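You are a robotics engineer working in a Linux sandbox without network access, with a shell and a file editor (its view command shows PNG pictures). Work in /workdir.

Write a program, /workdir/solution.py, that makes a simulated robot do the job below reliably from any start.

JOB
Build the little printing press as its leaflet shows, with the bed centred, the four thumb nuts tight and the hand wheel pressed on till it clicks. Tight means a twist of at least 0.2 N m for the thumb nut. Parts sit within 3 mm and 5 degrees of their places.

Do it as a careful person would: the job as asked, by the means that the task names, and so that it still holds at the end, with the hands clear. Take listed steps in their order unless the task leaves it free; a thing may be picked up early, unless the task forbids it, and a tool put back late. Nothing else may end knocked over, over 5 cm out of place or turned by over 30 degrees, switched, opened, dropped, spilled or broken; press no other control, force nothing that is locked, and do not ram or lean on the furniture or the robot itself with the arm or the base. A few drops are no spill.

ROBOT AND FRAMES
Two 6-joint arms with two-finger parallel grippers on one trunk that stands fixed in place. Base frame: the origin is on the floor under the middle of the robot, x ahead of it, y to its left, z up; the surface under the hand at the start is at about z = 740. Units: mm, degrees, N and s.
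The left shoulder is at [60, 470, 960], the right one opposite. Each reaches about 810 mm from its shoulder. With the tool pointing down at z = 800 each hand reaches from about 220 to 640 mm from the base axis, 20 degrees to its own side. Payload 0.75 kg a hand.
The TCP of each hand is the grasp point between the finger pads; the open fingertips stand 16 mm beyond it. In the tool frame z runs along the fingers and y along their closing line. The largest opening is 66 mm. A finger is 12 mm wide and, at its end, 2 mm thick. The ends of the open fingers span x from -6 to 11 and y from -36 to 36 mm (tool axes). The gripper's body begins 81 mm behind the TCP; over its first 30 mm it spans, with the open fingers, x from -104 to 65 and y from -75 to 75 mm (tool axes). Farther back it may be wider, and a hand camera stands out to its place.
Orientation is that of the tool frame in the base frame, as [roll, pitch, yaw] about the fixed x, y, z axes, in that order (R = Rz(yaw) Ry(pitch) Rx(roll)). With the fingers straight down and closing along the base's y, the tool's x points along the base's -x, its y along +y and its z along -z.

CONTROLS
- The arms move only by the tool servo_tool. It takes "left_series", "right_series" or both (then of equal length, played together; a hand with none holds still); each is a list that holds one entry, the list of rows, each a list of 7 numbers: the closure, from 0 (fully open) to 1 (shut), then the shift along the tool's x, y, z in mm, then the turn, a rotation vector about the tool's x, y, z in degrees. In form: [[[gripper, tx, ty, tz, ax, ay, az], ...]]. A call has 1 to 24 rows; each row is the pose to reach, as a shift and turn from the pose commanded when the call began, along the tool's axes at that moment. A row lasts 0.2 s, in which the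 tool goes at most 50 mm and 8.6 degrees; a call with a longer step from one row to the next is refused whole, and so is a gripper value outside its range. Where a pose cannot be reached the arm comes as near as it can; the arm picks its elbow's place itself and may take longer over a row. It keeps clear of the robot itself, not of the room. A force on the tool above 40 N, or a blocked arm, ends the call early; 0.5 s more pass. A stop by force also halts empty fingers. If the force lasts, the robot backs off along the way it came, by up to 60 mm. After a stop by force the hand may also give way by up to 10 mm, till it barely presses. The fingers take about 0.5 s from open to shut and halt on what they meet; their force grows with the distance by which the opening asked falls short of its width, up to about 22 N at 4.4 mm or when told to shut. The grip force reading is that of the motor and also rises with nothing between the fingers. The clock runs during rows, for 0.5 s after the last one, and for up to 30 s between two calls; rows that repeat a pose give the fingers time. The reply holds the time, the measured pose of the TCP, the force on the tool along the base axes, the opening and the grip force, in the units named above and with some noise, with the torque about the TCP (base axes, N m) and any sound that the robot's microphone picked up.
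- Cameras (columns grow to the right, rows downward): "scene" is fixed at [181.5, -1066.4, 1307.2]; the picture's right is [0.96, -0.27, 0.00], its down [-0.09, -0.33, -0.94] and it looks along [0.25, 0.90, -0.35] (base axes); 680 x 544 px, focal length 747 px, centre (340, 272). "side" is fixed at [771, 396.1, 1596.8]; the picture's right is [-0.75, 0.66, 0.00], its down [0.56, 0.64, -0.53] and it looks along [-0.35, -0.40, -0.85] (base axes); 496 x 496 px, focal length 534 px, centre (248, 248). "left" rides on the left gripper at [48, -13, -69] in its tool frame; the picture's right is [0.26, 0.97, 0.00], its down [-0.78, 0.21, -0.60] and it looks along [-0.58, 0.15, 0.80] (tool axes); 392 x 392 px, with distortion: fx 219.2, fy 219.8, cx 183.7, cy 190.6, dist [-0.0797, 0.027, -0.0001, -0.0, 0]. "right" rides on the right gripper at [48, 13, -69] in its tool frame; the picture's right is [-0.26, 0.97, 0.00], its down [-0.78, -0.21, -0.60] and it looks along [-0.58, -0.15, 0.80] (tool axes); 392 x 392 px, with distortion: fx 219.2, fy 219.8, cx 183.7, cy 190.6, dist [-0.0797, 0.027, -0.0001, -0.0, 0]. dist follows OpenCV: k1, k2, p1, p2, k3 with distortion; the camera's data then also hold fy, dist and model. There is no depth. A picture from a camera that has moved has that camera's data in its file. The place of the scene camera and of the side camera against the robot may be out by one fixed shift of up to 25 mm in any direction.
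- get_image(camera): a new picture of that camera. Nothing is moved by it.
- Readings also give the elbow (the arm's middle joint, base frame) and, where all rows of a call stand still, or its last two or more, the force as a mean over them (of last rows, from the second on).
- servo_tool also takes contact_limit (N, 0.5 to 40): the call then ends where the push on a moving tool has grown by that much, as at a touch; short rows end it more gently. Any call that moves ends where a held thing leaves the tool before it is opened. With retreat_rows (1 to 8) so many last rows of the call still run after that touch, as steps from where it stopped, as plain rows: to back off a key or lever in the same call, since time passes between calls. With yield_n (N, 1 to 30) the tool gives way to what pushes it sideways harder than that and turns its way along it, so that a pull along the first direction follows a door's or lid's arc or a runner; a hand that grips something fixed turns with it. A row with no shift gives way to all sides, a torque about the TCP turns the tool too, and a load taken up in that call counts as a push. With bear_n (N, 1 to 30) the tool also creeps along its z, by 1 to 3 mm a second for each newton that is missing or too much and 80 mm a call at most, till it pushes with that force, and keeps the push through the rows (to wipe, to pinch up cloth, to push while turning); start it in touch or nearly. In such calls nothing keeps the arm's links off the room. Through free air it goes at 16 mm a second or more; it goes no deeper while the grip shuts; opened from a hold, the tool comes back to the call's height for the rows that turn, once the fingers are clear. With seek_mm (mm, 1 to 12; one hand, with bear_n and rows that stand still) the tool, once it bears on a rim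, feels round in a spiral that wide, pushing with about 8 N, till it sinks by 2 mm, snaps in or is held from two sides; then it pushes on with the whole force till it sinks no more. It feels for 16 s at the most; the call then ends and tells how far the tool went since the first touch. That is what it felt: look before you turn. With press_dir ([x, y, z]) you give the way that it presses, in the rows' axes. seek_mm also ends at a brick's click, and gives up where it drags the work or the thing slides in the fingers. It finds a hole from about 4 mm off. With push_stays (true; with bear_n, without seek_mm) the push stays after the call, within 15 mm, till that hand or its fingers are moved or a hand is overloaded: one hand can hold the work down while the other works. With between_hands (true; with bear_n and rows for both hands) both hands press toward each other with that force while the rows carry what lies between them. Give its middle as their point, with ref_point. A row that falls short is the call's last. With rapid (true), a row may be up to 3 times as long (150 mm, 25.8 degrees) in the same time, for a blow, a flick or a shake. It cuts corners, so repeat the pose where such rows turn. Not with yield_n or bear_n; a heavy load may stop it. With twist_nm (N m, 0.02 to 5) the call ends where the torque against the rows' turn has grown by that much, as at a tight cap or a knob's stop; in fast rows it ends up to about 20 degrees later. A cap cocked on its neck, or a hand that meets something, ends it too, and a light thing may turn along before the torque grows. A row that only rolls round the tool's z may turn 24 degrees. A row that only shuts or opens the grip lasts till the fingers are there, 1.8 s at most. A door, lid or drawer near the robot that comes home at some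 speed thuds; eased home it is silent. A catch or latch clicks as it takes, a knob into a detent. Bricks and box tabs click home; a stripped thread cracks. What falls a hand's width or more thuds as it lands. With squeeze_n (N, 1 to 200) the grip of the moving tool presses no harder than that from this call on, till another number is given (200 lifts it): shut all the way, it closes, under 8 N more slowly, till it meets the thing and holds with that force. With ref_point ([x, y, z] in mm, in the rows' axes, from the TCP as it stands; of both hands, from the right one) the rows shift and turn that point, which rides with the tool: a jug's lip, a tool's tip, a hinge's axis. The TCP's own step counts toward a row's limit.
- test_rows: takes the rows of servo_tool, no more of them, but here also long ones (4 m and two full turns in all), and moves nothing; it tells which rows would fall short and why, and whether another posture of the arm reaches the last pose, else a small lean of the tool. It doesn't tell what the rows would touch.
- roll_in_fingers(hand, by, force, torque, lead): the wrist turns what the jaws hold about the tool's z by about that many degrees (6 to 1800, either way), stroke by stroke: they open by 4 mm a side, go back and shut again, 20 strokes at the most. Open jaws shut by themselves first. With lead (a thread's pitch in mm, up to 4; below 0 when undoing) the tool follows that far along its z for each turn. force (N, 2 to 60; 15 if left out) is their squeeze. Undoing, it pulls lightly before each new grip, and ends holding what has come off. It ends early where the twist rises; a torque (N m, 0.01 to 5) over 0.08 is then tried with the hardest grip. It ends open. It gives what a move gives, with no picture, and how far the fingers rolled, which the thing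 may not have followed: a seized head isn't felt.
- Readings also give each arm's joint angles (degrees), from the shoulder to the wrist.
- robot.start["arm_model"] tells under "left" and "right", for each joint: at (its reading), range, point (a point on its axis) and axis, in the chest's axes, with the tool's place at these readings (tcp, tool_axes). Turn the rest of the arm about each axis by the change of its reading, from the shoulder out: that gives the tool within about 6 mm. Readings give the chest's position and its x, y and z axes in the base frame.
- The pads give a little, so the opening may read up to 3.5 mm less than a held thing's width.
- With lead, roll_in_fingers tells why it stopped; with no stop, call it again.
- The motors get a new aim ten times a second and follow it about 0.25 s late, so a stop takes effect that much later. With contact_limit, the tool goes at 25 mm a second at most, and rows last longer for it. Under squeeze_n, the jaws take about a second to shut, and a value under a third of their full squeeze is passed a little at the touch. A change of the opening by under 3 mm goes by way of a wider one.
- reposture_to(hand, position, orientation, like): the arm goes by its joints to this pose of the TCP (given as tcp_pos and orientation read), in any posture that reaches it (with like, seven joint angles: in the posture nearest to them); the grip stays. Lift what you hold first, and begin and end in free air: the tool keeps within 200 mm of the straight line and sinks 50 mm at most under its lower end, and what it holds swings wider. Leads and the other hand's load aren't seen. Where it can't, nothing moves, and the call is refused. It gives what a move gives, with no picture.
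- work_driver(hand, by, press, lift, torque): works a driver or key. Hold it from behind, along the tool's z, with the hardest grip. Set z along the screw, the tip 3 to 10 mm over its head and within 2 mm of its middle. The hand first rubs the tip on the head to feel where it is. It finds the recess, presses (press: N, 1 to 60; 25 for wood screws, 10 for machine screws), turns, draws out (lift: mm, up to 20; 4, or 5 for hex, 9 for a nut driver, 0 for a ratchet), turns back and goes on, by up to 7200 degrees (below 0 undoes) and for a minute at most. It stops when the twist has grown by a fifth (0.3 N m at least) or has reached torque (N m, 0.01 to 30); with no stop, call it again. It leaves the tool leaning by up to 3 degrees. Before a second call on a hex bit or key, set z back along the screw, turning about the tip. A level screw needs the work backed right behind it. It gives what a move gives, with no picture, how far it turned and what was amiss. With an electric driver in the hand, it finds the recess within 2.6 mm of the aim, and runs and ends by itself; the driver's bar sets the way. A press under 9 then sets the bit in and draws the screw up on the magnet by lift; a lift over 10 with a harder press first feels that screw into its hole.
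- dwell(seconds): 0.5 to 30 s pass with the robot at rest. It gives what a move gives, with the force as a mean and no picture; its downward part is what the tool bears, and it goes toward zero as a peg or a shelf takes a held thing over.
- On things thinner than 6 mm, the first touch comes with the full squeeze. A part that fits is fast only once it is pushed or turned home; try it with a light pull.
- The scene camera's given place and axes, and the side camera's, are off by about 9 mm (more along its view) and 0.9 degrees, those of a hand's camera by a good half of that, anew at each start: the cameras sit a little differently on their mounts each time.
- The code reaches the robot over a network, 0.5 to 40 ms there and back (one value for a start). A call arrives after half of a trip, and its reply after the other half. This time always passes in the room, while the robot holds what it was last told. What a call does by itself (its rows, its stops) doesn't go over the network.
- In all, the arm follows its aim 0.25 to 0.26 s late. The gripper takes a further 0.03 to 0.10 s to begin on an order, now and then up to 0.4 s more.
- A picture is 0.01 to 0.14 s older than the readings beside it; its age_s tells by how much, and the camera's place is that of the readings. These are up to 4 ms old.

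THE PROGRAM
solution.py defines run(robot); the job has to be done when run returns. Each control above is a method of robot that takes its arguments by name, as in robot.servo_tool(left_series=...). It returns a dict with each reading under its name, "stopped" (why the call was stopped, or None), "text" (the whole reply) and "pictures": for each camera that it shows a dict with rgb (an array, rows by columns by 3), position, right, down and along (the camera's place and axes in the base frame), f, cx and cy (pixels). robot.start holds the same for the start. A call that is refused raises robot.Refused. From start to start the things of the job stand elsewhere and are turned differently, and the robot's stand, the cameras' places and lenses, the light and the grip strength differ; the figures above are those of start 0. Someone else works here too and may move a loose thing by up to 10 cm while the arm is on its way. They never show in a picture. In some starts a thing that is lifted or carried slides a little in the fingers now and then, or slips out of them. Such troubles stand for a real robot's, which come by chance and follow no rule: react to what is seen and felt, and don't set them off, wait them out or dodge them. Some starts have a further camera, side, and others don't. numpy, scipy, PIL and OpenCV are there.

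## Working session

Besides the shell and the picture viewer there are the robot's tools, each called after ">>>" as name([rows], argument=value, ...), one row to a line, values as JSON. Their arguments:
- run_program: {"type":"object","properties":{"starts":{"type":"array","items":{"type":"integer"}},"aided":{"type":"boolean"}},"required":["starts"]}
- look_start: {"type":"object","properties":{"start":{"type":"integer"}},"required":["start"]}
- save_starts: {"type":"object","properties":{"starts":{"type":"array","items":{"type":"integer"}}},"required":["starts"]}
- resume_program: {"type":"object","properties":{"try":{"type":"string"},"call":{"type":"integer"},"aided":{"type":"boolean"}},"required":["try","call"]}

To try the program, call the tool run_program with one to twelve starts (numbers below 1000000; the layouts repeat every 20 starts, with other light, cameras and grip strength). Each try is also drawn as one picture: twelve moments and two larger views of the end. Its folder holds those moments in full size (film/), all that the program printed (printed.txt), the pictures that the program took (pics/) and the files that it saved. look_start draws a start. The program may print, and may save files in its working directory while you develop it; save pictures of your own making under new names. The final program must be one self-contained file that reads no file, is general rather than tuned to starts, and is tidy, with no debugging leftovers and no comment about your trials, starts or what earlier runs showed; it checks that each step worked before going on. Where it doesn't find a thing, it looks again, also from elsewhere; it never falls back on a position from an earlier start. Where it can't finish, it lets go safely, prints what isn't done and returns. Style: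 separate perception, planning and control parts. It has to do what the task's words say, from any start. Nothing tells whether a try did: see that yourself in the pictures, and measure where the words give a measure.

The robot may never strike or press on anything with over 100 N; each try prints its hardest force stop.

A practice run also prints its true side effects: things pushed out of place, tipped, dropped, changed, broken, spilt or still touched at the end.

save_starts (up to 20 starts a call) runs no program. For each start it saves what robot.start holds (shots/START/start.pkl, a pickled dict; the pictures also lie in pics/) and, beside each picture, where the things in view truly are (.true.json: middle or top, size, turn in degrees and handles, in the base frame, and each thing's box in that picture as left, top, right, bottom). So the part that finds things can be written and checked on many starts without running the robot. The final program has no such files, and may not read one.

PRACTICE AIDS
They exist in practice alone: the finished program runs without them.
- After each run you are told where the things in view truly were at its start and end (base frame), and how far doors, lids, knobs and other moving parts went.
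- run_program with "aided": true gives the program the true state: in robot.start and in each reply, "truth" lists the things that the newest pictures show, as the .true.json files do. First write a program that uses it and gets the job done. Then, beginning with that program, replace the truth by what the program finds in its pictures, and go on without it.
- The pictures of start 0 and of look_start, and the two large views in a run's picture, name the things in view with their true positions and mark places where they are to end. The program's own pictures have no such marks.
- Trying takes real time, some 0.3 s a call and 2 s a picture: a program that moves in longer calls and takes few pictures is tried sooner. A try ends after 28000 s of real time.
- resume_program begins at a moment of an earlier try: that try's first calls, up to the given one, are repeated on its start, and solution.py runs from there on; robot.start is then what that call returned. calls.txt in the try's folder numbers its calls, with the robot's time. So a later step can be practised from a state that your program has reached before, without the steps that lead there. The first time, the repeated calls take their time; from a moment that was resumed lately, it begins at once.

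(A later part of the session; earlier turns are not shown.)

```bash
cd /workdir && ls && wc -l src/*.py && cat mk.sh
```

```text
__pycache__
back.py
boxcal.py
bundle.py
dv.py
e_.py
ed.py
errm.py
ex_lib.py
fing.pkl
fing.py
fit0.py
fit1.py
fj.py
fj2.py
fj3.py
fs.py
g0.py
ix.py
lag.py
lag2.py
leaf.py
lib.py
lk.py
mk.sh
mock.py
mont.py
moves.pkl
p1.py
pics
plot.py
reg.py
runs
shots
show.py
solution.py
src
src_025
src_026
src_027
src_v1
st1.py
st2.py
start0
stats.py
stiff.py
t1.py
t2.py
t_settle.py
t_survey.py
tb.py
tc.py
tcl.py
te.py
tf.py
tj.py
tl.py
tm.py
tp.py
tq.py
tq2.py
tri.py
ts.py
ts2.py
tv.py
v
wheel.py
z.py
z2.py
z3.py
z4.py
z5.py
   458 src/a_core.py
   674 src/b_vision.py
   232 src/c_plan.py
   192 src/d_arm.py
   401 src/e_hand.py
   343 src/f_job.py
    79 src/y_rec.py
  2379 total
#!/bin/sh
# usage: mk.sh [dev tail]; without one, builds the final program (note(...) lines are dropped)
cd /workdir
cat src/[a-x]_*.py > lib.py
if [ -n "$1" ]; then cat lib.py src/y_rec.py "$@" > solution.py; else grep -v '^ *note(' lib.py > solution.py; fi
python3 -m py_compile solution.py
```

```bash
cd /workdir && cat src/a_core.py
```

```text
"""Builds the little printing press with two arms and their hand cameras.

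The file has four parts: geometry and the kit's drawings, perception (a filter that fits the drawings to
the pictures and calibrates the arms as it goes), planning (reach, clearance, free places) and control
(moves, grasps and the leaflet's steps). Lengths are in mm, angles in degrees, poses are 4 x 4 matrices.
"""
import collections
import functools
import itertools
import re

import cv2
import numpy as np
from scipy.spatial import ConvexHull
from scipy.spatial.transform import Rotation

HANDS = ("left", "right")
TABLE = 740.0
RAD = np.pi / 180
AXES = np.eye(3)
X, Y, Z = AXES


class Trouble(Exception):
    """A step did not work out."""


class Missing(Trouble):
    """A part is nowhere to be seen."""


SETBACKS = (Trouble, ValueError, IndexError, cv2.error)     # a reckoning that breaks down counts as a failed try too


# ======================================================================================================
# Geometry
# ======================================================================================================

def rot(vector):
    return cv2.Rodrigues(np.asarray(vector, float) * RAD)[0]


def rotvec(matrix):
    return Rotation.from_matrix(matrix[:3, :3]).as_rotvec(degrees=True)


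def pose(position=(0, 0, 0), axes=AXES):
    result = np.eye(4)
    result[:3, :3], result[:3, 3] = axes, position
    return result


def inverse(frame):
    return pose(-frame[:3, :3].T @ frame[:3, 3], frame[:3, :3].T)


def apply(frame, points):
    return np.asarray(points, float) @ frame[:3, :3].T + frame[:3, 3]


def nudged(frame, step):
    """The frame shifted and turned by a six-vector along its own axes."""
    return frame @ pose(step[:3], rot(step[3:]))


def offset(start, end):
    """The six-vector that nudges start onto end."""
    between = inverse(start) @ end
    return np.r_[between[:3, 3], rotvec(between)]


def shifted(frame, shift):
    return pose(frame[:3, 3] + shift, frame[:3, :3])


def carried(inner):
    """Maps a small nudge of a frame to the nudge of a frame that rides in it at the pose inner."""
    back = inner[:3, :3].T
    result = np.zeros((6, 6))
    result[:3, :3] = result[3:, 3:] = back
    result[:3, 3:] = back @ np.cross(AXES, inner[:3, 3]).T * RAD
    return result


def unit(vectors):
    return vectors / (np.linalg.norm(vectors, axis=-1, keepdims=True) + 1e-12)


def heading(vector):
    return np.degrees(np.arctan2(vector[1], vector[0]))


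def wrapped(angle, period=360):
    return (angle + period / 2) % period - period / 2


def read_pose(reply, hand):
    axes = Rotation.from_euler("xyz", reply[hand + "_orientation"], degrees=True).as_matrix()
    return pose(reply[hand + "_tcp_pos"], axes)


def downward(yaw=0.0, pitch=0.0, roll=0.0):
    """Tool axes with the fingers down; pitch swings their tips forward, away from the camera."""
    return rot(Z * yaw) @ rot(X * roll) @ rot(Y * -pitch) @ np.diag([-1.0, 1, -1])


class Solid:
    """A convex body, kept as its corners and its face planes."""

    def __init__(self, corners):
        self.corners = np.array(corners, float)
        self.planes = np.unique(ConvexHull(self.corners).equations.round(6), axis=0)

    def distance(self, points):
        return (points @ self.planes[:, :3].T + self.planes[:, 3]).max(-1)

    def blocks(self, eye, points, margin):
        """Whether the body, grown by margin, stands between the eye and each point."""
        height = self.planes[:, :3] @ eye + self.planes[:, 3] - margin
        slope = (points - eye) @ self.planes[:, :3].T
        slope[np.abs(slope) < 1e-9] = 1e-9
        reach = -height / slope
        return np.where(slope < 0, reach, 0).max(1).clip(0) < np.where(slope > 0, reach, 1).min(1).clip(None, 1)


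class Body:
    """Several solids, for quick clearance checks."""

    def __init__(self, solids):
        self.corners, self.planes = np.vstack([s.corners for s in solids]), np.vstack([s.planes for s in solids])
        self.firsts = np.cumsum([0] + [len(solid.planes) for solid in solids[:-1]])

    def distance(self, points):
        return np.maximum.reduceat(self.planes[:, :3] @ points.T + self.planes[:, 3:], self.firsts).min()


def cuboid(low, high):
    return Solid(list(itertools.product(*zip(low, high))))


PALE = ("white", "cream")       # colours that show on top faces only: in shade they look like the table


class Shape:
    """A drawing of a thing: its solids, its sharp edges and its round sides, sampled every few mm."""

    def __init__(self, colour, step=2.5):
        self.colour, self.step, self.solids = colour, step, []
        self.spin = 0.0                    # how far lobes may be turned about y without that being of any account
        self.telltale = None               # picks the points by which its two sides are told apart, if they look alike
        self.edges = np.zeros((0, 13))     # point, tangent, the two faces' normals, trust
        self.sides = np.zeros((0, 8))      # point on the axis, axis, radius, trust

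    def line(self, start, end, face, other, trust=1.0):
        start, end = np.array(start, float), np.array(end, float)
        length = np.linalg.norm(end - start)
        along = (end - start) / length
        margin = min(1.5, length / 2)
        rows = [[*(start + s * along), *along, *face, *other, trust]
                for s in np.linspace(margin, length - margin, max(1, int(length / self.step)))]
        self.edges = np.vstack([self.edges, rows])

    def groove(self, level, half_width, radius):
        """A half-round groove along x in the top or bottom face."""
        normal, angles = np.sign(level) * Z, np.linspace(0, np.pi, 10)[:, None]
        for side in (-1, 1):
            self.line((-half_width, side * radius, level), (half_width, side * radius, level), normal, normal, 0.8)
            arc = (side * half_width, 0, level) + radius * (np.cos(angles) * Y - np.sin(angles) * normal)
            for start, end in zip(arc[:-1], arc[1:]):
                self.line(start, end, side * X, side * X)

    def box(self, low, high, without=None):
        middle, half, first = np.add(low, high) / 2, np.subtract(high, low) / 2, len(self.edges)
        for i, a, b in itertools.product(range(3), (-1, 1), (-1, 1)):
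            along, face, other = AXES[i], a * AXES[i - 1], b * AXES[i - 2]
            centre = middle + (face + other) * half
            self.line(centre - along * half, centre + along * half, face, other)
        if without:
            self.edges = self.edges[[i < first or not without(*e[:3]) for i, e in enumerate(self.edges)]]
        self.solids.append(cuboid(low, high))
        return self

    def ring(self, centre, axis, radius, face, rim, trust=1.0):
        """A circle on a face: the rim of a cylinder, or the mouth of a hole."""
        count = max(14, int(8 * radius / self.step))
        spokes = self.spokes(axis, count)
        normal = np.tile(face * AXES[axis], (count, 1))
        self.edges = np.vstack([self.edges, np.c_[centre + radius * spokes, np.cross(AXES[axis], spokes), normal,
                                                  spokes if rim else normal, np.full(count, trust)]])
        return self

    def cylinder(self, centre, axis, radius, low, high, trust=1.0, rims=(1, 1)):
        centre, along = np.array(centre, float), AXES[axis]
        for share, level, face in zip(rims, (low, high), (-1, 1)):
            if share:
                self.ring(centre + level * along, axis, radius, face, True, trust * share)
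        levels = np.linspace(low + 1.5, high - 1.5, max(1, int((high - low) / self.step)))
        self.sides = np.vstack([self.sides, [[*(centre + s * along), *along, radius, trust] for s in levels]])
        self.solids.append(Solid([centre + s * along + radius * u for s in (low, high) for u in self.spokes(axis, 16)]))
        return self

    @staticmethod
    def spokes(axis, count):
        angles = np.linspace(0, 2 * np.pi, count, endpoint=False)[:, None]
        return np.cos(angles) * AXES[axis - 2] + np.sin(angles) * AXES[axis - 1]

    def body(self):
        return Body(self.solids)

    def skeleton(self):
        """Points spread over the surface, for clearance checks."""
        rounds = [self.sides[::2, :3] + self.sides[::2, 6:7] * np.cross(self.sides[::2, 3:6], s * u)
                  for u in AXES for s in (-1, 1)]
        return np.vstack([self.edges[::2, :3], *(solid.corners for solid in self.solids), *rounds])

    def outline(self, frame, up):
        """Rows of point, tangent, outward direction, trust and whether the colour may end there. The shape's frame
        and the way up are given in the axes of the camera that sees it."""
        e, eye, up = self.edges, inverse(frame)[:3, 3], up @ frame[:3, :3]
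        view = unit(eye - e[:, :3])
        first, second = (e[:, 6:9] * view).sum(1), (e[:, 9:12] * view).sum(1)
        silhouette = np.minimum(first, second) < 0.025
        brim = (np.abs((e[:, 6:9] - e[:, 9:12]) @ up) > 0.9) & (self.colour in PALE)
        outward = e[:, 6:9] + e[:, 9:12]
        trust = e[:, 12] * np.where(outward @ up < -0.9, 0.4, 1)
        outward -= np.outer(outward @ up * (brim & ~silhouette), up)
        rows = [np.c_[e[:, :6], outward, trust, silhouette | brim][np.maximum(first, second) > 0.025]]
        centre, axis, radius = self.sides[:, :3], self.sides[:, 3:6], self.sides[:, 6:7]
        view = eye - centre
        view -= axis * (view * axis).sum(1, keepdims=True)
        lean = np.minimum(radius / (np.linalg.norm(view, axis=1, keepdims=True) + 1e-9), 0.99)
        for sign in (-1, 1):
            normal = lean * unit(view) + sign * np.sqrt(1 - lean ** 2) * np.cross(axis, unit(view))
            rows.append(np.c_[centre + radius * normal, axis, normal, self.sides[:, 7], np.ones(len(centre))])
        return np.vstack(rows)


# ======================================================================================================
# The kit, as drawn in its leaflet, and the gripper
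# ======================================================================================================

PLATE, THREAD_END, STUD_TOP, STUD_X, STUD_Y, REST_Y = 15.0, 105.0, 122.0, 60.0, 28.0, 58.0
STUDS = [(sx * STUD_X, sy * STUD_Y) for sx in (-1, 1) for sy in (-1, 1)]
AXLE_END, AXLE_COLLAR, HUB_FACE = 112.0, 98.0, 12.0


def draw_block(colour, height, grooves):
    top = height / 2
    shape = Shape(colour).box((-9.9, -39.9, -top), (9.9, 39.9, top), lambda x, y, z: abs(y) < 7.5 and np.sign(z) in grooves)
    for y, face in itertools.product((-STUD_Y, STUD_Y), (-1, 1)):
        shape.ring((0, y, face * top), 2, 4.4, face, False, 1.5 if colour == "black" else 2.5)
    for face in grooves:
        shape.groove(face * top, 9.9, 5.6)
    if len(grooves) == 1:
        shape.telltale = lambda x, y, z: np.abs(y) < 7.6
    return shape


def draw_rest():
    shape = Shape("grey").box((-9.9, -35.9, -23), (9.9, 35.9, 17), lambda x, y, z: z > 15 and abs(y) > 30)
    for side, (low, high) in ((-1, (-35.9, -32)), (1, (32, 35.9))):
        shape.box((-9.9, low, 17), (9.9, high, 23), lambda x, y, z: z < 17.1).ring((0, side * 20, -23), 2, 3.3, -1, False)
    return shape


def draw_nut():
    shape = Shape("yellow").cylinder((0, 0, 0), 2, 13.25, -4.6, 6.1).cylinder((0, 0, 0), 2, 8, -7.5, -4.6, 1, (1, 0))
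    shape.telltale = lambda x, y, z: (z < -4.7) & (np.hypot(x, y) > 6)
    return shape.ring((0, 0, 6.5), 2, 3.9, 1, False).ring((0, 0, -7.5), 2, 4.4, -1, False)


def draw_base():
    shape = Shape("green", 4).box((-80, -80, 3), (80, 80, PLATE - 1.6))
    for x, y in STUDS:
        shape.cylinder((x, y, 0), 2, 3.95, PLATE, STUD_TOP - 1, 0.3, (0, 0))
    return shape


def draw_roller(colour, trust, long_end):
    shape = Shape(colour).cylinder((0, 0, 0), 1, 15.9, -29.8, 29.8, trust)
    shape.cylinder((0, 0, 0), 1, 9, -46.3, 46.3, 0.2).cylinder((0, 0, 0), 1, 5, -70.5, 70.5, 0.15, (1, not long_end))
    if long_end:
        shape.cylinder((0, 0, 0), 1, 6, 73, AXLE_COLLAR, 0.15)
        shape.cylinder((0, 0, 0), 1, 4.5, AXLE_COLLAR, AXLE_END - 0.5, 0.15, (0, 1))
    return shape


def draw_wheel():
    shape = Shape("yellow").cylinder((0, 0, 0), 1, 27.1, -6, 6, 0.4, (0, 0))
    rim = Shape.spokes(1, 96) * (27 + np.cos(np.arange(96) * np.pi / 4))[:, None]
    for face, (start, end) in itertools.product((-Y, Y), zip(rim, np.roll(rim, -1, 0))):
        shape.line(start + 6 * face, end + 6 * face, face, unit(np.cross(end - start, Y)), 0.6)
    shape.spin, shape.telltale = 9.0, lambda x, y, z: y < -6.1
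    return shape.cylinder((0, 0, 0), 1, 10, -HUB_FACE, -6, 1, (1, 0)).ring((0, -HUB_FACE, 0), 1, 4.5, -1, False)


# Every loose part has its origin in its middle, z up and y along its length or axle.
SHAPES = {
    "base": draw_base(),
    "saddle": draw_block("black", 24, (1,)),
    "spacer": draw_block("white", 45, (-1, 1)),
    "clamp": draw_block("red", 22, (-1,)),
    "rest": draw_rest(),
    "bed": Shape("cream", 3).box((-29, -80, -5.6), (29, 80, 5.6)),
    "nut": draw_nut(),
    "black roller": draw_roller("black", 1, False),
    "silver roller": draw_roller("steel", 0.5, True),
    "wheel": draw_wheel(),
}
COUNTS = {"base": 1, "saddle": 2, "spacer": 2, "clamp": 2, "rest": 2, "bed": 1, "nut": 4,
          "black roller": 1, "silver roller": 1, "wheel": 1}
STANDING = {"base": 0, "saddle": 12, "spacer": 22.5, "clamp": 11, "rest": 23, "bed": 5.6, "nut": 7,
            "black roller": 21.3, "silver roller": 21.3, "wheel": 33}
ROUND = ("black roller", "silver roller", "wheel")      # these start on stands
BLOCKS = ("saddle", "spacer", "clamp", "rest")

# The ways in which a part can lie on the table, as turns from upright; half a turn about z covers all of each.
ON_END, TURNED = X * 90, Z * 180
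LIES = {kind: [] for kind in SHAPES} | dict.fromkeys(BLOCKS, [Y * 90, Y * -90, Y * 180, ON_END, -ON_END])
LIES |= {"spacer": [Y * 90, ON_END], "nut": [Y * 180, ON_END, -ON_END], "wheel": [TURNED, ON_END, -ON_END],
         "silver roller": [TURNED]}
LIES = {kind: [AXES] + [rot(turn) for turn in turns] for kind, turns in LIES.items()}


def resting_height(kind, axes):
    """The height of a part's middle when it lies on the table with these axes."""
    if axes[2, 2] > 0.9 and kind not in ROUND:
        return STANDING[kind]
    return 0.1 - (SHAPES[kind].body.corners @ axes[2]).min()


@functools.cache
def symmetries(kind):
    """The turns that leave a kind of part as it is."""
    spins = range(0, 360, 15) if kind == "nut" else (0,) if kind in ("silver roller", "wheel") else (0, 180)
    rolls = range(0, 360, 6) if kind in ROUND else (0, 180) if kind == "spacer" else (0,)
    return np.array([pose(axes=rot(Z * spin) @ rot(Y * roll)) for spin in spins for roll in rolls])


def alike(kind, frame, rival):
    """Whether two frames put a part's outline in much the same place."""
    between = inverse(frame) @ rival @ symmetries(kind)
    cosines = between[:, range(3), range(3)]
    return np.linalg.norm(between[0, :3, 3]) < 14 and (np.abs(cosines) if SHAPES[kind].telltale else cosines).min(1).max() > 0.92


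TIP = np.array([3.0, 0.0, 16.0])        # middle of the fingertips' ends, in the tool frame
OPENING = 66.0


@functools.lru_cache(64)
def finger_solids(width):
    blade = [(x, y, z) for z, xs, ys in ((16, (-1.9, 8), (0, 1.8)), (-25, (-16.7, 16.2), (4.1, 19.7)),
                                         (-48, (-25, 21), (6.4, 25))) for x in xs for y in ys]
    knuckle = [(x, y, z) for z, xs in ((-40, (-23, 19)), (-52, (-28, 29)), (-64, (-28, 29)), (-85, (-24, 26)))
               for x in xs for y in (6, 25)]
    return [Solid((np.array(piece) + width / 2 * Y) * (1, side, 1)) for piece in (blade, knuckle) for side in (-1, 1)]


def finger_outline(width):
    """Points on the fingers' silhouettes, their tangents, and directions that lead off the finger."""
    lines = (((7.97, 1.74, 16), (16.2, 19.7, -25), (1, 0, 0), np.linspace(0.08, 0.95, 14)),
             ((7.97, 0, 16), (-1.9, 0, 16), (0, -1, 1), np.linspace(0.25, 0.75, 5)),
             ((-1.9, 0, 16), (-23.84, 6.09, -45), (-0.2, -1, 0), np.linspace(0.08, 0.95, 20)))
    rows = np.array([[*(np.add(a, s * np.subtract(b, a)) + width / 2 * Y), *unit(np.subtract(b, a)), *out, 1, 1]
                     for a, b, out, shares in lines for s in shares])
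    return np.vstack([rows, rows * np.r_[np.tile((1, -1, 1), 3), 1, 1]])


class Linkage:
    """An arm's kinematics, with the errors by which the true arm differs from its readings."""

    JOINTS = [0, 1, 3, 4, 5, 6]
    OFFSETS, SAG, SHOULDER, LENGTHS, PLAY, MOUNT = (slice(0, 6), slice(6, 9), slice(9, 15), slice(15, 17),
                                                    slice(17, 23), slice(23, 29))
    SPREAD = np.array([0.7, 0.7, 0.7, 1.5, 2.5, 2.5, 0.3, 0.3, 0.3, 3, 3, 3, 0.2, 0.2, 0, 1, 1,
                       0.04, 0.04, 0.05, 0.08, 0.08, 0.08, 5, 5, 5, 0.35, 0.35, 0.35])
    SIZE = len(SPREAD)

    def __init__(self, start, hand):
        model = start["arm_model"][hand]
        chest = pose(start["chest position"], np.array(start["chest axes"]).T)
        self.home = np.array(model["at"])[self.JOINTS]
        self.limits = np.array(model["range"])[self.JOINTS]
        self.points = apply(chest, np.array(model["point"])[self.JOINTS])
        self.axes = unit(np.array(model["axis"])[self.JOINTS]) @ chest[:3, :3].T
        self.tool = chest @ pose(model["tcp"], Rotation.from_matrix(np.array(model["tool_axes"]).T).as_matrix())
        self.shoulder = self.points[1]
        self.wrist = apply(inverse(self.tool), self.points[4])
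        self.hand, self.errors = hand, np.zeros(self.SIZE)
        self.read(start)

    def read(self, reply):
        """Takes the joint angles, refined by the tool's finer reading, and the opening from a reply."""
        self.angles = np.array(reply[self.hand + "_joint angles"])[self.JOINTS]
        self.width = reply[self.hand + "_gripper_width"]
        self.refine(read_pose(reply, self.hand))

    def refine(self, tool):
        angles = self.solve(tool, self.angles, true=False)
        if angles is not None:
            self.angles = angles

    def links(self, angles, errors=None):
        """The tool's pose, and the joints' points and axes."""
        frame, points, axes = np.eye(4), [], []
        if errors is not None:
            frame = nudged(pose(self.shoulder), errors[self.SHOULDER]) @ pose(-self.shoulder)
        for i, (point, axis, turn) in enumerate(zip(self.points, self.axes, angles - self.home)):
            if errors is not None and i in (2, 3):
                frame = frame @ pose(unit(point - self.points[i - 1]) * errors[self.LENGTHS][i - 2])
            points.append(frame[:3, :3] @ point + frame[:3, 3])
            axes.append(frame[:3, :3] @ axis)
            turned = rot(axis * turn)
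            frame = frame @ pose(point - turned @ point, turned)
        return frame @ self.tool, np.array(points), np.array(axes)

    def true_tool(self, angles, errors=None):
        errors = self.errors if errors is None else errors
        tool, points, axes = self.links(angles)
        bent = angles + errors[self.OFFSETS] + errors[self.PLAY]
        for sag, joint, arm, usual in zip(errors[self.SAG], (1, 2, 4), (500, 350, 200), (1, 1, 0)):
            lever = (points[4] + tool[:3, 3]) / 2 - points[joint]
            bent[joint] += sag * (2 * (lever[0] * axes[joint, 1] - lever[1] * axes[joint, 0]) / arm - 2 * usual)
        return self.links(bent, errors)[0]

    def jacobian(self, angles):
        """The tool's shift and turn, in base axes, for a degree of each joint."""
        tool, points, axes = self.links(angles)
        return np.vstack([np.cross(axes, tool[:3, 3] - points).T * RAD, axes.T])

    def solve(self, target, angles, true=True):
        """The joint readings near the given ones that bring the tool to the target, or None."""
        angles = np.array(angles, float)
        for _ in range(30):
            tool = self.true_tool(angles) if true else self.links(angles)[0]
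            miss = np.r_[target[:3, 3] - tool[:3, 3], rotvec(target[:3, :3] @ tool[:3, :3].T)]
            if np.abs(miss).max() < 0.003:
                return angles
            step = np.linalg.lstsq(self.jacobian(angles), miss, rcond=1e-6)[0]
            angles += step * min(1, 25 / np.abs(step).max())
            angles[2] = max(angles[2], 14)
        return None

    def stretch(self, tool):
        """How far the wrist is from the shoulder with the tool at this pose."""
        return np.linalg.norm(apply(tool, self.wrist) - self.shoulder)

    def sensitivity(self, angles):
        """The nudge of the true tool for a unit of each error."""
        tool = self.true_tool(angles)
        result = np.zeros((6, self.SIZE))
        for i in range(self.PLAY.start):
            result[:, i] = offset(tool, self.true_tool(angles, self.errors + 0.01 * np.eye(self.SIZE)[i])) / 0.01
        result[:, self.PLAY] = result[:, self.OFFSETS]
        return result
```

```bash
cd /workdir && sed -n 1,340p src/b_vision.py
```

```text
# ======================================================================================================
# Perception: one picture
# ======================================================================================================

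# Colours against the table's, as means and spreads of log brightness, warmth (red against blue) and tint.
PALETTE = {
    "table": ((0, 0, 0), (0.14, 0.03, 0.014)),
    "shade": ((-0.5, 0.03, 0), (0.35, 0.05, 0.025)),
    "cream": ((0.1, -0.01, -0.036), (0.18, 0.035, 0.014)),
    "white": ((0.42, -0.14, -0.027), (0.18, 0.045, 0.02)),
    "grey": ((-0.25, -0.22, -0.04), (0.26, 0.055, 0.025)),
    "black": ((-1.05, -0.19, -0.03), (0.36, 0.075, 0.04)),
    "brown": ((-0.72, -0.13, 0.075), (0.22, 0.055, 0.035)),
    "green": ((-0.6, -0.14, -0.4), (0.35, 0.08, 0.12)),
    "red": ((-0.55, -0.12, 0.82), (0.4, 0.09, 0.22)),
    "yellow": ((-0.5, 0.75, -0.14), (0.4, 0.22, 0.09)),
}
NEUTRAL = ("black", "grey", "steel", "white", "cream")
TONES = np.array([[1 / 3, 1 / 3, 1 / 3], [0, 1, -1], [1, -1.4, 0.4]], np.float32)
CONTRASTS = np.array([[1 / 3, 1 / 3, 1 / 3], [0, 0.8, -0.8], [1, -1.4, 0.4]], np.float32)


def blurred(image, sigma):
    return cv2.GaussianBlur(image, (0, 0), sigma)


def sample(image, places):
    places = places.astype(np.float32)
    return cv2.remap(image, places[..., 0], places[..., 1], cv2.INTER_LINEAR, borderMode=cv2.BORDER_REPLICATE)


def camera_pose(picture):
    axes = np.array([picture[name] for name in ("right", "down", "along")]).T
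    return pose(picture["position"], Rotation.from_matrix(axes).as_matrix())


def coloured(rows, colour):
    """Which rows of an outline bound the colour. Those with little trust are on bare steel."""
    return (rows[:, 10] > 0) & ((rows[:, 9] > 0.35) | (colour == "steel"))


class View:
    """A hand camera's picture, and the fitting of drawings to it. Poses here are in the camera's frame."""

    def __init__(self, picture):
        self.up = camera_pose(picture)[2, :3]
        self.rgb = picture["rgb"].astype(np.float32)
        self.size = self.rgb.shape[0]
        self.focal, self.centre = np.array([picture["f"], picture["fy"]]), np.array([picture["cx"], picture["cy"]])
        self.bend = picture["dist"][:2]
        self.contrasts = blurred(self.rgb, 0.7) @ CONTRASTS.T
        self.colours, self.ridges = {}, {}
        self.random = np.random.default_rng(0)

    def pixels(self, points):
        flat = points[..., :2] / np.maximum(points[..., 2:], 1)
        square = np.minimum((flat ** 2).sum(-1, keepdims=True), 3)
        return self.centre + self.focal * flat * (1 + square * (self.bend[0] + square * self.bend[1]))

    def rays(self, pixels):
        rays = np.concatenate([(pixels - self.centre) / self.focal, np.ones_like(pixels[..., :1])], -1)
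        for _ in range(4):
            rays[..., :2] += (pixels - self.pixels(rays)) / self.focal
        return rays

    def ground(self, camera, level):
        """Where the rays through every fourth pixel meet a level plane."""
        rays = self.rays(np.stack(np.meshgrid(*[np.arange(1.5, self.size, 4)] * 2), -1)) @ camera[:3, :3].T
        return camera[:3, 3] + rays * (camera[2, 3] - level) / np.maximum(-rays[..., 2:], 1e-3)

    def shows(self, points):
        pixels = self.pixels(points)
        return (points[:, 2] > 10) & (pixels > 4).all(1) & (pixels < (self.size - 5, self.size - 18)).all(1)

    def classify(self, table, history):
        """Works out how likely each pixel has each colour, given the grid's cells that should show bare table and
        the table's tones in this camera's earlier pictures."""
        tones = np.log(blurred(self.rgb, 1.0) + 8) @ TONES.T
        coarse = cv2.resize(tones, table.shape, interpolation=cv2.INTER_AREA)
        history.append(np.median(coarse[table] if table.sum() > 50 else coarse.reshape(-1, 3), 0))
        usual = local = np.median(history, 0)
        for spreads in ((0.5, 0.06, 0.025), (0.2, 0.05, 0.015)):
            weight = table * np.exp(-0.5 * (((coarse - local) / spreads) ** 2).sum(-1))
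            local = (blurred(coarse * weight[..., None], 9) + 0.003 * usual) / (blurred(weight, 9)[..., None] + 0.003)
        self.tones = tones - cv2.resize(local.astype(np.float32), tones.shape[:2])
        odds = {name: (1 + (((self.tones - np.float32(mean)) / np.float32(spread)) ** 2).sum(-1) / 8) ** -5.5
                / np.float32(np.prod(spread)) for name, (mean, spread) in PALETTE.items()}
        total = sum(odds.values()) + 0.05
        self.colours = {(name, 0): value / total for name, value in odds.items()}
        self.colours["steel", 0] = self.colours["white", 0] + self.colours["grey", 0]
        self.colours["dark", 0] = np.maximum(-self.tones[..., 0] / 0.9, -self.tones[..., 1] / 0.16).clip(0, 1)

    def colour(self, name, blur):
        if (name, blur) not in self.colours:
            self.colours[name, blur] = blurred(self.colours[name, 0], blur)
        return self.colours[name, blur]

    def trace(self, rows, frame):
        """Each outline point's pixel, outward normal, length per mm, and motion for a nudge of the frame."""
        points = apply(frame, rows[:, :3])
        pixels = self.pixels(points)
        slopes = np.stack([(self.pixels(points + 0.01 * axis) - pixels) * 100 for axis in frame[:3, :3].T], -1)
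        along, outward = np.einsum("nij,nj->ni", slopes, rows[:, 3:6]), np.einsum("nij,nj->ni", slopes, rows[:, 6:9])
        normals = unit(along)[:, ::-1] * (1, -1)
        normals *= np.where((normals * outward).sum(1, keepdims=True) < 0, -1, 1)
        motion = np.concatenate([slopes, np.cross(rows[:, None, :3], slopes) * RAD], -1)
        return pixels, normals, np.linalg.norm(along, axis=1), motion

    def match(self, colour, pixels, normals, weights, blur):
        """How well outlines (one in each row of pixels) have the colour inside and not outside, up to 1."""
        image, depth = self.colour(colour, blur), (0.8 + blur) * normals
        return (sample(image, pixels - depth) - sample(image, pixels + depth)).clip(-1, 1) @ (weights / weights.sum())

    def creases(self, blur):
        """How near each pixel is to a clear edge, for six directions across it: six pictures, one under the other."""
        if blur not in self.ridges:
            if blur == 1:
                slopes = [cv2.Sobel(self.contrasts, -1, dx, 1 - dx) / (4 * self.contrasts[..., :1] + 60) for dx in (1, 0)]
                sizes = [np.linalg.norm(np.cos(a) * slopes[0] + np.sin(a) * slopes[1], axis=2)
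                         for a in np.float32(np.arange(6) * np.pi / 6)]
                tops = cv2.dilate(np.max(sizes, 0), np.ones((5, 5)))
                self.ridges[1] = np.vstack([size ** 2 / (size ** 2 + 0.5 * tops ** 2 + 0.05 ** 2) * 1.5 for size in sizes])
            else:
                self.ridges[blur] = blurred(self.creases(1), 0.8 * blur) * blur ** 0.6
        return self.ridges[blur]

    def agreement(self, rows, colour, pixels, normals, lengths, blur):
        """How well outlines (one in each row of pixels) lie on edges and round their colour."""
        weights, rim = lengths * rows[:, 9], coloured(rows, colour)
        score = self.match(colour, pixels[:, rim], normals[rim], weights[rim], blur) if rim.any() else 0
        if blur <= 4:
            sheets = np.round(np.arctan2(normals[:, 1], normals[:, 0]) * 6 / np.pi) % 6
            places = pixels.clip(0, self.size - 1) + np.outer(sheets, (0, self.size))
            score = 0.15 * blur * score + sample(self.creases(blur), places) @ (weights / weights.sum())
        return score

    def search(self, rows, colour, frame, cov):
        """The nudge, among those that cov allows, that lays the outline best on the picture."""
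        rows = rows[::len(rows) // 130 + 1]
        if len(rows) < 10:
            return np.zeros(6)
        pixels, normals, lengths, motion = self.trace(rows, frame)
        values, vectors = np.linalg.eigh(cov)
        root = vectors * np.sqrt(values.clip(0))
        _, sizes, ways = np.linalg.svd(motion.reshape(-1, 6) @ root / np.sqrt(len(rows)), full_matrices=False)
        root, sizes = root @ ways[sizes > 0.5].T, sizes[sizes > 0.5]
        best = np.zeros((1, len(sizes)))
        for blur, stride in ((8, 12), (4, 6), (2, 3), (2, 2), (1, 1.5), (1, 0.7)):
            if len(sizes) and stride < max(sizes[0] * 1.3, 1):
                spread = np.minimum(1.3, (1e3 if len(best) == 1 else stride) / sizes)
                count = min(200 * len(sizes), 700) // len(best)
                draws = np.repeat(best, count, 0) + self.random.normal(size=(count * len(best), len(sizes))) * spread
                draws = np.vstack([np.zeros(len(sizes)), best, draws])
                moved = pixels + (draws @ (motion @ root).reshape(-1, len(sizes)).T).reshape(len(draws), -1, 2)
                score = self.agreement(rows, colour, moved, normals, lengths, blur) - 0.003 * (draws ** 2).sum(1)
                best = draws[np.argsort(-score)[:8]]
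        return root @ best[0]

    def edges(self, pixels, normals, reach):
        """How far along each normal the nearest clear edge lies, and its contrast."""
        steps = np.arange(-reach - 1, reach + 1.01, 0.5)
        places = pixels[:, None] + steps[:, None] * normals[:, None]
        profile = sum(sample(self.contrasts, places + k * normals[:, None, ::-1] * (1, -1)) for k in (-1, 0, 1)) / 3
        slope, steps = np.linalg.norm(profile[:, 2:] - profile[:, :-2], axis=2), steps[2:-2]
        before, here, after = slope[:, :-2], slope[:, 1:-1], slope[:, 2:]
        peaks = here * (here >= before) * (here > after)
        chosen = np.arange(len(pixels)), np.argmax(peaks * np.exp(-0.5 * (steps / reach) ** 2), 1)
        fine = 0.25 * (before - after)[chosen] / np.minimum((before - 2 * here + after)[chosen], -1e-6)
        return steps[chosen[1]] + fine.clip(-0.5, 0.5), peaks[chosen] / (profile[..., 0].mean(1) + 15)

    def bears_out(self, rows, frame):
        """How much of these lines the picture shows, less what it does not."""
        if not len(rows):
            return 0.0
        pixels, normals, lengths, _ = self.trace(rows, frame)
        gaps, contrast = self.edges(pixels, normals, 2)
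        return rows[:, 9] * np.minimum(0.6 * lengths, 1.5) @ np.where((np.abs(gaps) < 1.1) & (contrast > 0.025), 1, -1)

    def fit(self, visible, colour, frame, cov, spacing=2.5):
        """Fits the outline that visible(frame) gives, starting from the frame and within cov."""
        rows, _ = visible(frame)
        step = self.search(rows, colour, frame, cov)
        rows, share = visible(nudged(frame, step))
        if np.linalg.norm(step[3:]) > 4:
            step += self.search(rows, colour, nudged(frame, step), cov / 4)
            rows, share = visible(nudged(frame, step))
        if len(rows) < 12:
            return None
        faint = 0.012 if colour == "cream" else 0.025
        for reach in (4, 3, 2.5, 2, 2):
            pixels, normals, lengths, motion = self.trace(rows, nudged(frame, step))
            gaps, contrast = self.edges(pixels, normals, reach)
            slopes = np.einsum("ni,nij->nj", normals, motion)
            worth = rows[:, 9] * np.minimum(lengths * spacing / 4, 1.5)
            weights = worth * (contrast / faint / 4 - 0.2).clip(0, 1) / (1 + (gaps * 4 / reach) ** 2) / 0.35 ** 2
            info, pull = slopes.T @ (slopes * weights[:, None]), slopes.T @ (weights * (gaps + slopes @ step))
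            step = cov @ np.linalg.solve(np.eye(6) + info @ cov, pull)
        rim, found = worth * rows[:, 10] + 1e-9, (np.abs(gaps) < 1.1) & (contrast > faint)
        likeness = max(self.match(colour, pixels[None], normals, rim * coloured(rows, colour) + 1e-9, blur)[0] for blur in (1, 2))
        endwise = rim * slopes[:, 1] ** 2 / (motion[:, :, 1] ** 2).sum(1)       # long edges alone fit anywhere along y
        support = min(rim @ found / rim.sum(), endwise @ found / endwise.sum() + 0.3 if endwise.sum() > 3 else 1)
        if colour == "steel":       # it mirrors what is about it, so a clear outline has to do
            likeness = max(1.3 * likeness, support - 0.5)
        elif rim.sum() > 35:        # light and shade can belie a colour, but not a long, clear outline
            likeness = max(likeness, support - 0.63)
        bias = 0.08 + 0.0008 * np.linalg.norm(apply(frame, rows[:, :3].mean(0)))
        radius = max(rows[:, :3].std(0).max() * 1.7, 8)
        temper = np.eye(6) + info * np.repeat([bias, bias / radius / RAD], 3) ** 2
        return Fit(nudged(frame, step), np.linalg.solve(temper, info), np.linalg.solve(temper, pull - info @ step),
                   support, likeness, share, 4 * rim.sum(), worth @ (2 * found - 1))


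class Fit(collections.namedtuple("Fit", "frame info rest support likeness share length merit")):
    """A fitted outline: info and rest are the normal equations for a further nudge of its frame. Support is the
    part of it that lies on edges, likeness how well its colour ends there, share how much shows (length pixels),
    and merit what the picture confirms of all its lines, less what it does not."""

    def pull(self, expected):
        return self.rest + self.info @ offset(expected, self.frame)

    def unspun(self, expected):
        """The fit without what it says of the turn about y."""
        share = self.info[4] / (self.info[4, 4] + 1e-9)
        return self._replace(frame=self.frame @ pose(axes=rot(Y * -offset(expected, self.frame)[4])),
                             info=self.info - np.outer(share, self.info[4]), rest=self.rest - share * self.rest[4])

    def convincing(self, margin=0.0):
        return self.support > 0.58 + margin * (1.4 - 1.5 * self.likeness) and self.likeness > 0.2 + margin / 2


# ======================================================================================================
# Perception: the scene
# ======================================================================================================

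WORK_LOW, WORK_HIGH = np.array([150.0, -370]), np.array([715.0, 520])
STRAY_MARGIN = np.array([0.0, 70])                  # how far beyond that a part may have strayed
ORDER = ("base", "clamp", "spacer", "saddle", "rest", "wheel", "black roller", "nut", "bed", "silver roller")

# A single sighting of a missing part, at which a closer look may pay.
Hint = collections.namedtuple("Hint", "score kind frame clear")


def spreads(*values):
    return np.diag(np.square(values, dtype=float))


def outer_spreads(frame, *values):
    """Spreads along and about the axes in which a frame is given, as the covariance of its own nudge."""
    turn = carried(pose(axes=frame[:3, :3]))
    return turn @ spreads(*values) @ turn.T


def on_table(places, beyond=0):
    return (places[..., :2] > WORK_LOW - beyond).all(-1) & (places[..., :2] < WORK_HIGH + beyond).all(-1)


class Thing:
    """A part, with its pose in whatever holds it: the table (None), the base, or a hand (by its name)."""

    def __init__(self, kind, slot):
        self.kind, self.shape, self.slot = kind, SHAPES[kind], slot
        self.holder, self.local = None, np.eye(4)
        self.fit = None         # in the newest picture
        self.lost = False
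        self.grasp = None       # by which it was last taken
        self.unseen = 0         # in how many pictures running it did not show as it is held
        self.faith = None       # how well pictures bear out which way up it is, once that has been in doubt

    def __repr__(self):
        return self.kind


class Scene:
    """A Kalman filter over the poses of all things and the errors of both arms."""

    def __init__(self, start):
        self.linkages = {hand: Linkage(start, hand) for hand in HANDS}
        self.slots = {hand: np.arange(Linkage.SIZE) + i * Linkage.SIZE for i, hand in enumerate(HANDS)}
        self.mounts, self.looked, self.bends = {}, {}, {}
        for hand in HANDS:
            self.mounts[hand] = inverse(read_pose(start, hand)) @ camera_pose(start["pictures"][hand])
            self.looked[hand] = self.linkages[hand].angles
        self.cov = spreads(*np.tile(Linkage.SPREAD, 2))
        self.things, self.stands, self.hints = [], [], []
        self.sought = None      # the kind that is being searched for
        self.finger_looks = dict.fromkeys(HANDS, 0)
        self.table_tones = {hand: [] for hand in HANDS}

    def find(self, kind):
        return [thing for thing in self.things if thing.kind == kind]

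    def present(self, besides=None):
        """The things whose place is known."""
        return [thing for thing in self.things if not (thing is besides or thing.lost or getattr(thing.holder, "lost", False))]

    def on_stand(self, frame):
        return any(np.linalg.norm(frame[:2, 3] - stand[:2]) < 45 for stand in self.stands)

    def riders(self, holder):
        return [thing for thing in self.things if thing.holder is holder]

    def frame(self, item):
        """Where a thing, a hand's tool or the room (None) is."""
        if item is None:
            return np.eye(4)
        if item in HANDS:
            return self.linkages[item].true_tool(self.linkages[item].angles)
        return self.frame(item.holder) @ item.local

    def mount(self, hand):
        return nudged(self.mounts[hand], self.linkages[hand].errors[Linkage.MOUNT])

    def camera(self, hand):
        return self.frame(hand) @ self.mount(hand)

    def gain(self, item):
        """The nudge of an item's frame for a change of the filter's state."""
        gain = np.zeros((6, len(self.cov)))
        if item in HANDS:
            if item not in self.bends or self.bends[item][0] is not self.linkages[item].angles:
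                self.bends[item] = self.linkages[item].angles, self.linkages[item].sensitivity(self.linkages[item].angles)
            gain[:, self.slots[item]] = self.bends[item][1]
        elif item is not None:
            gain = carried(item.local) @ self.gain(item.holder)
            gain[:, item.slot] += np.eye(6)
        return gain

    def camera_gain(self, hand, seen):
        """The nudge of a frame that rides with the camera at the pose seen."""
        gain = carried(self.mount(hand)) @ self.gain(hand)
        gain[:, self.slots[hand][Linkage.MOUNT]] += np.eye(6)
        return carried(seen) @ gain

    def update(self, gain, info, pull):
        across = self.cov @ gain.T
        weight = across @ np.linalg.inv(np.eye(6) + info @ gain @ across)
        change = weight @ pull
        self.cov -= weight @ info @ across.T
```

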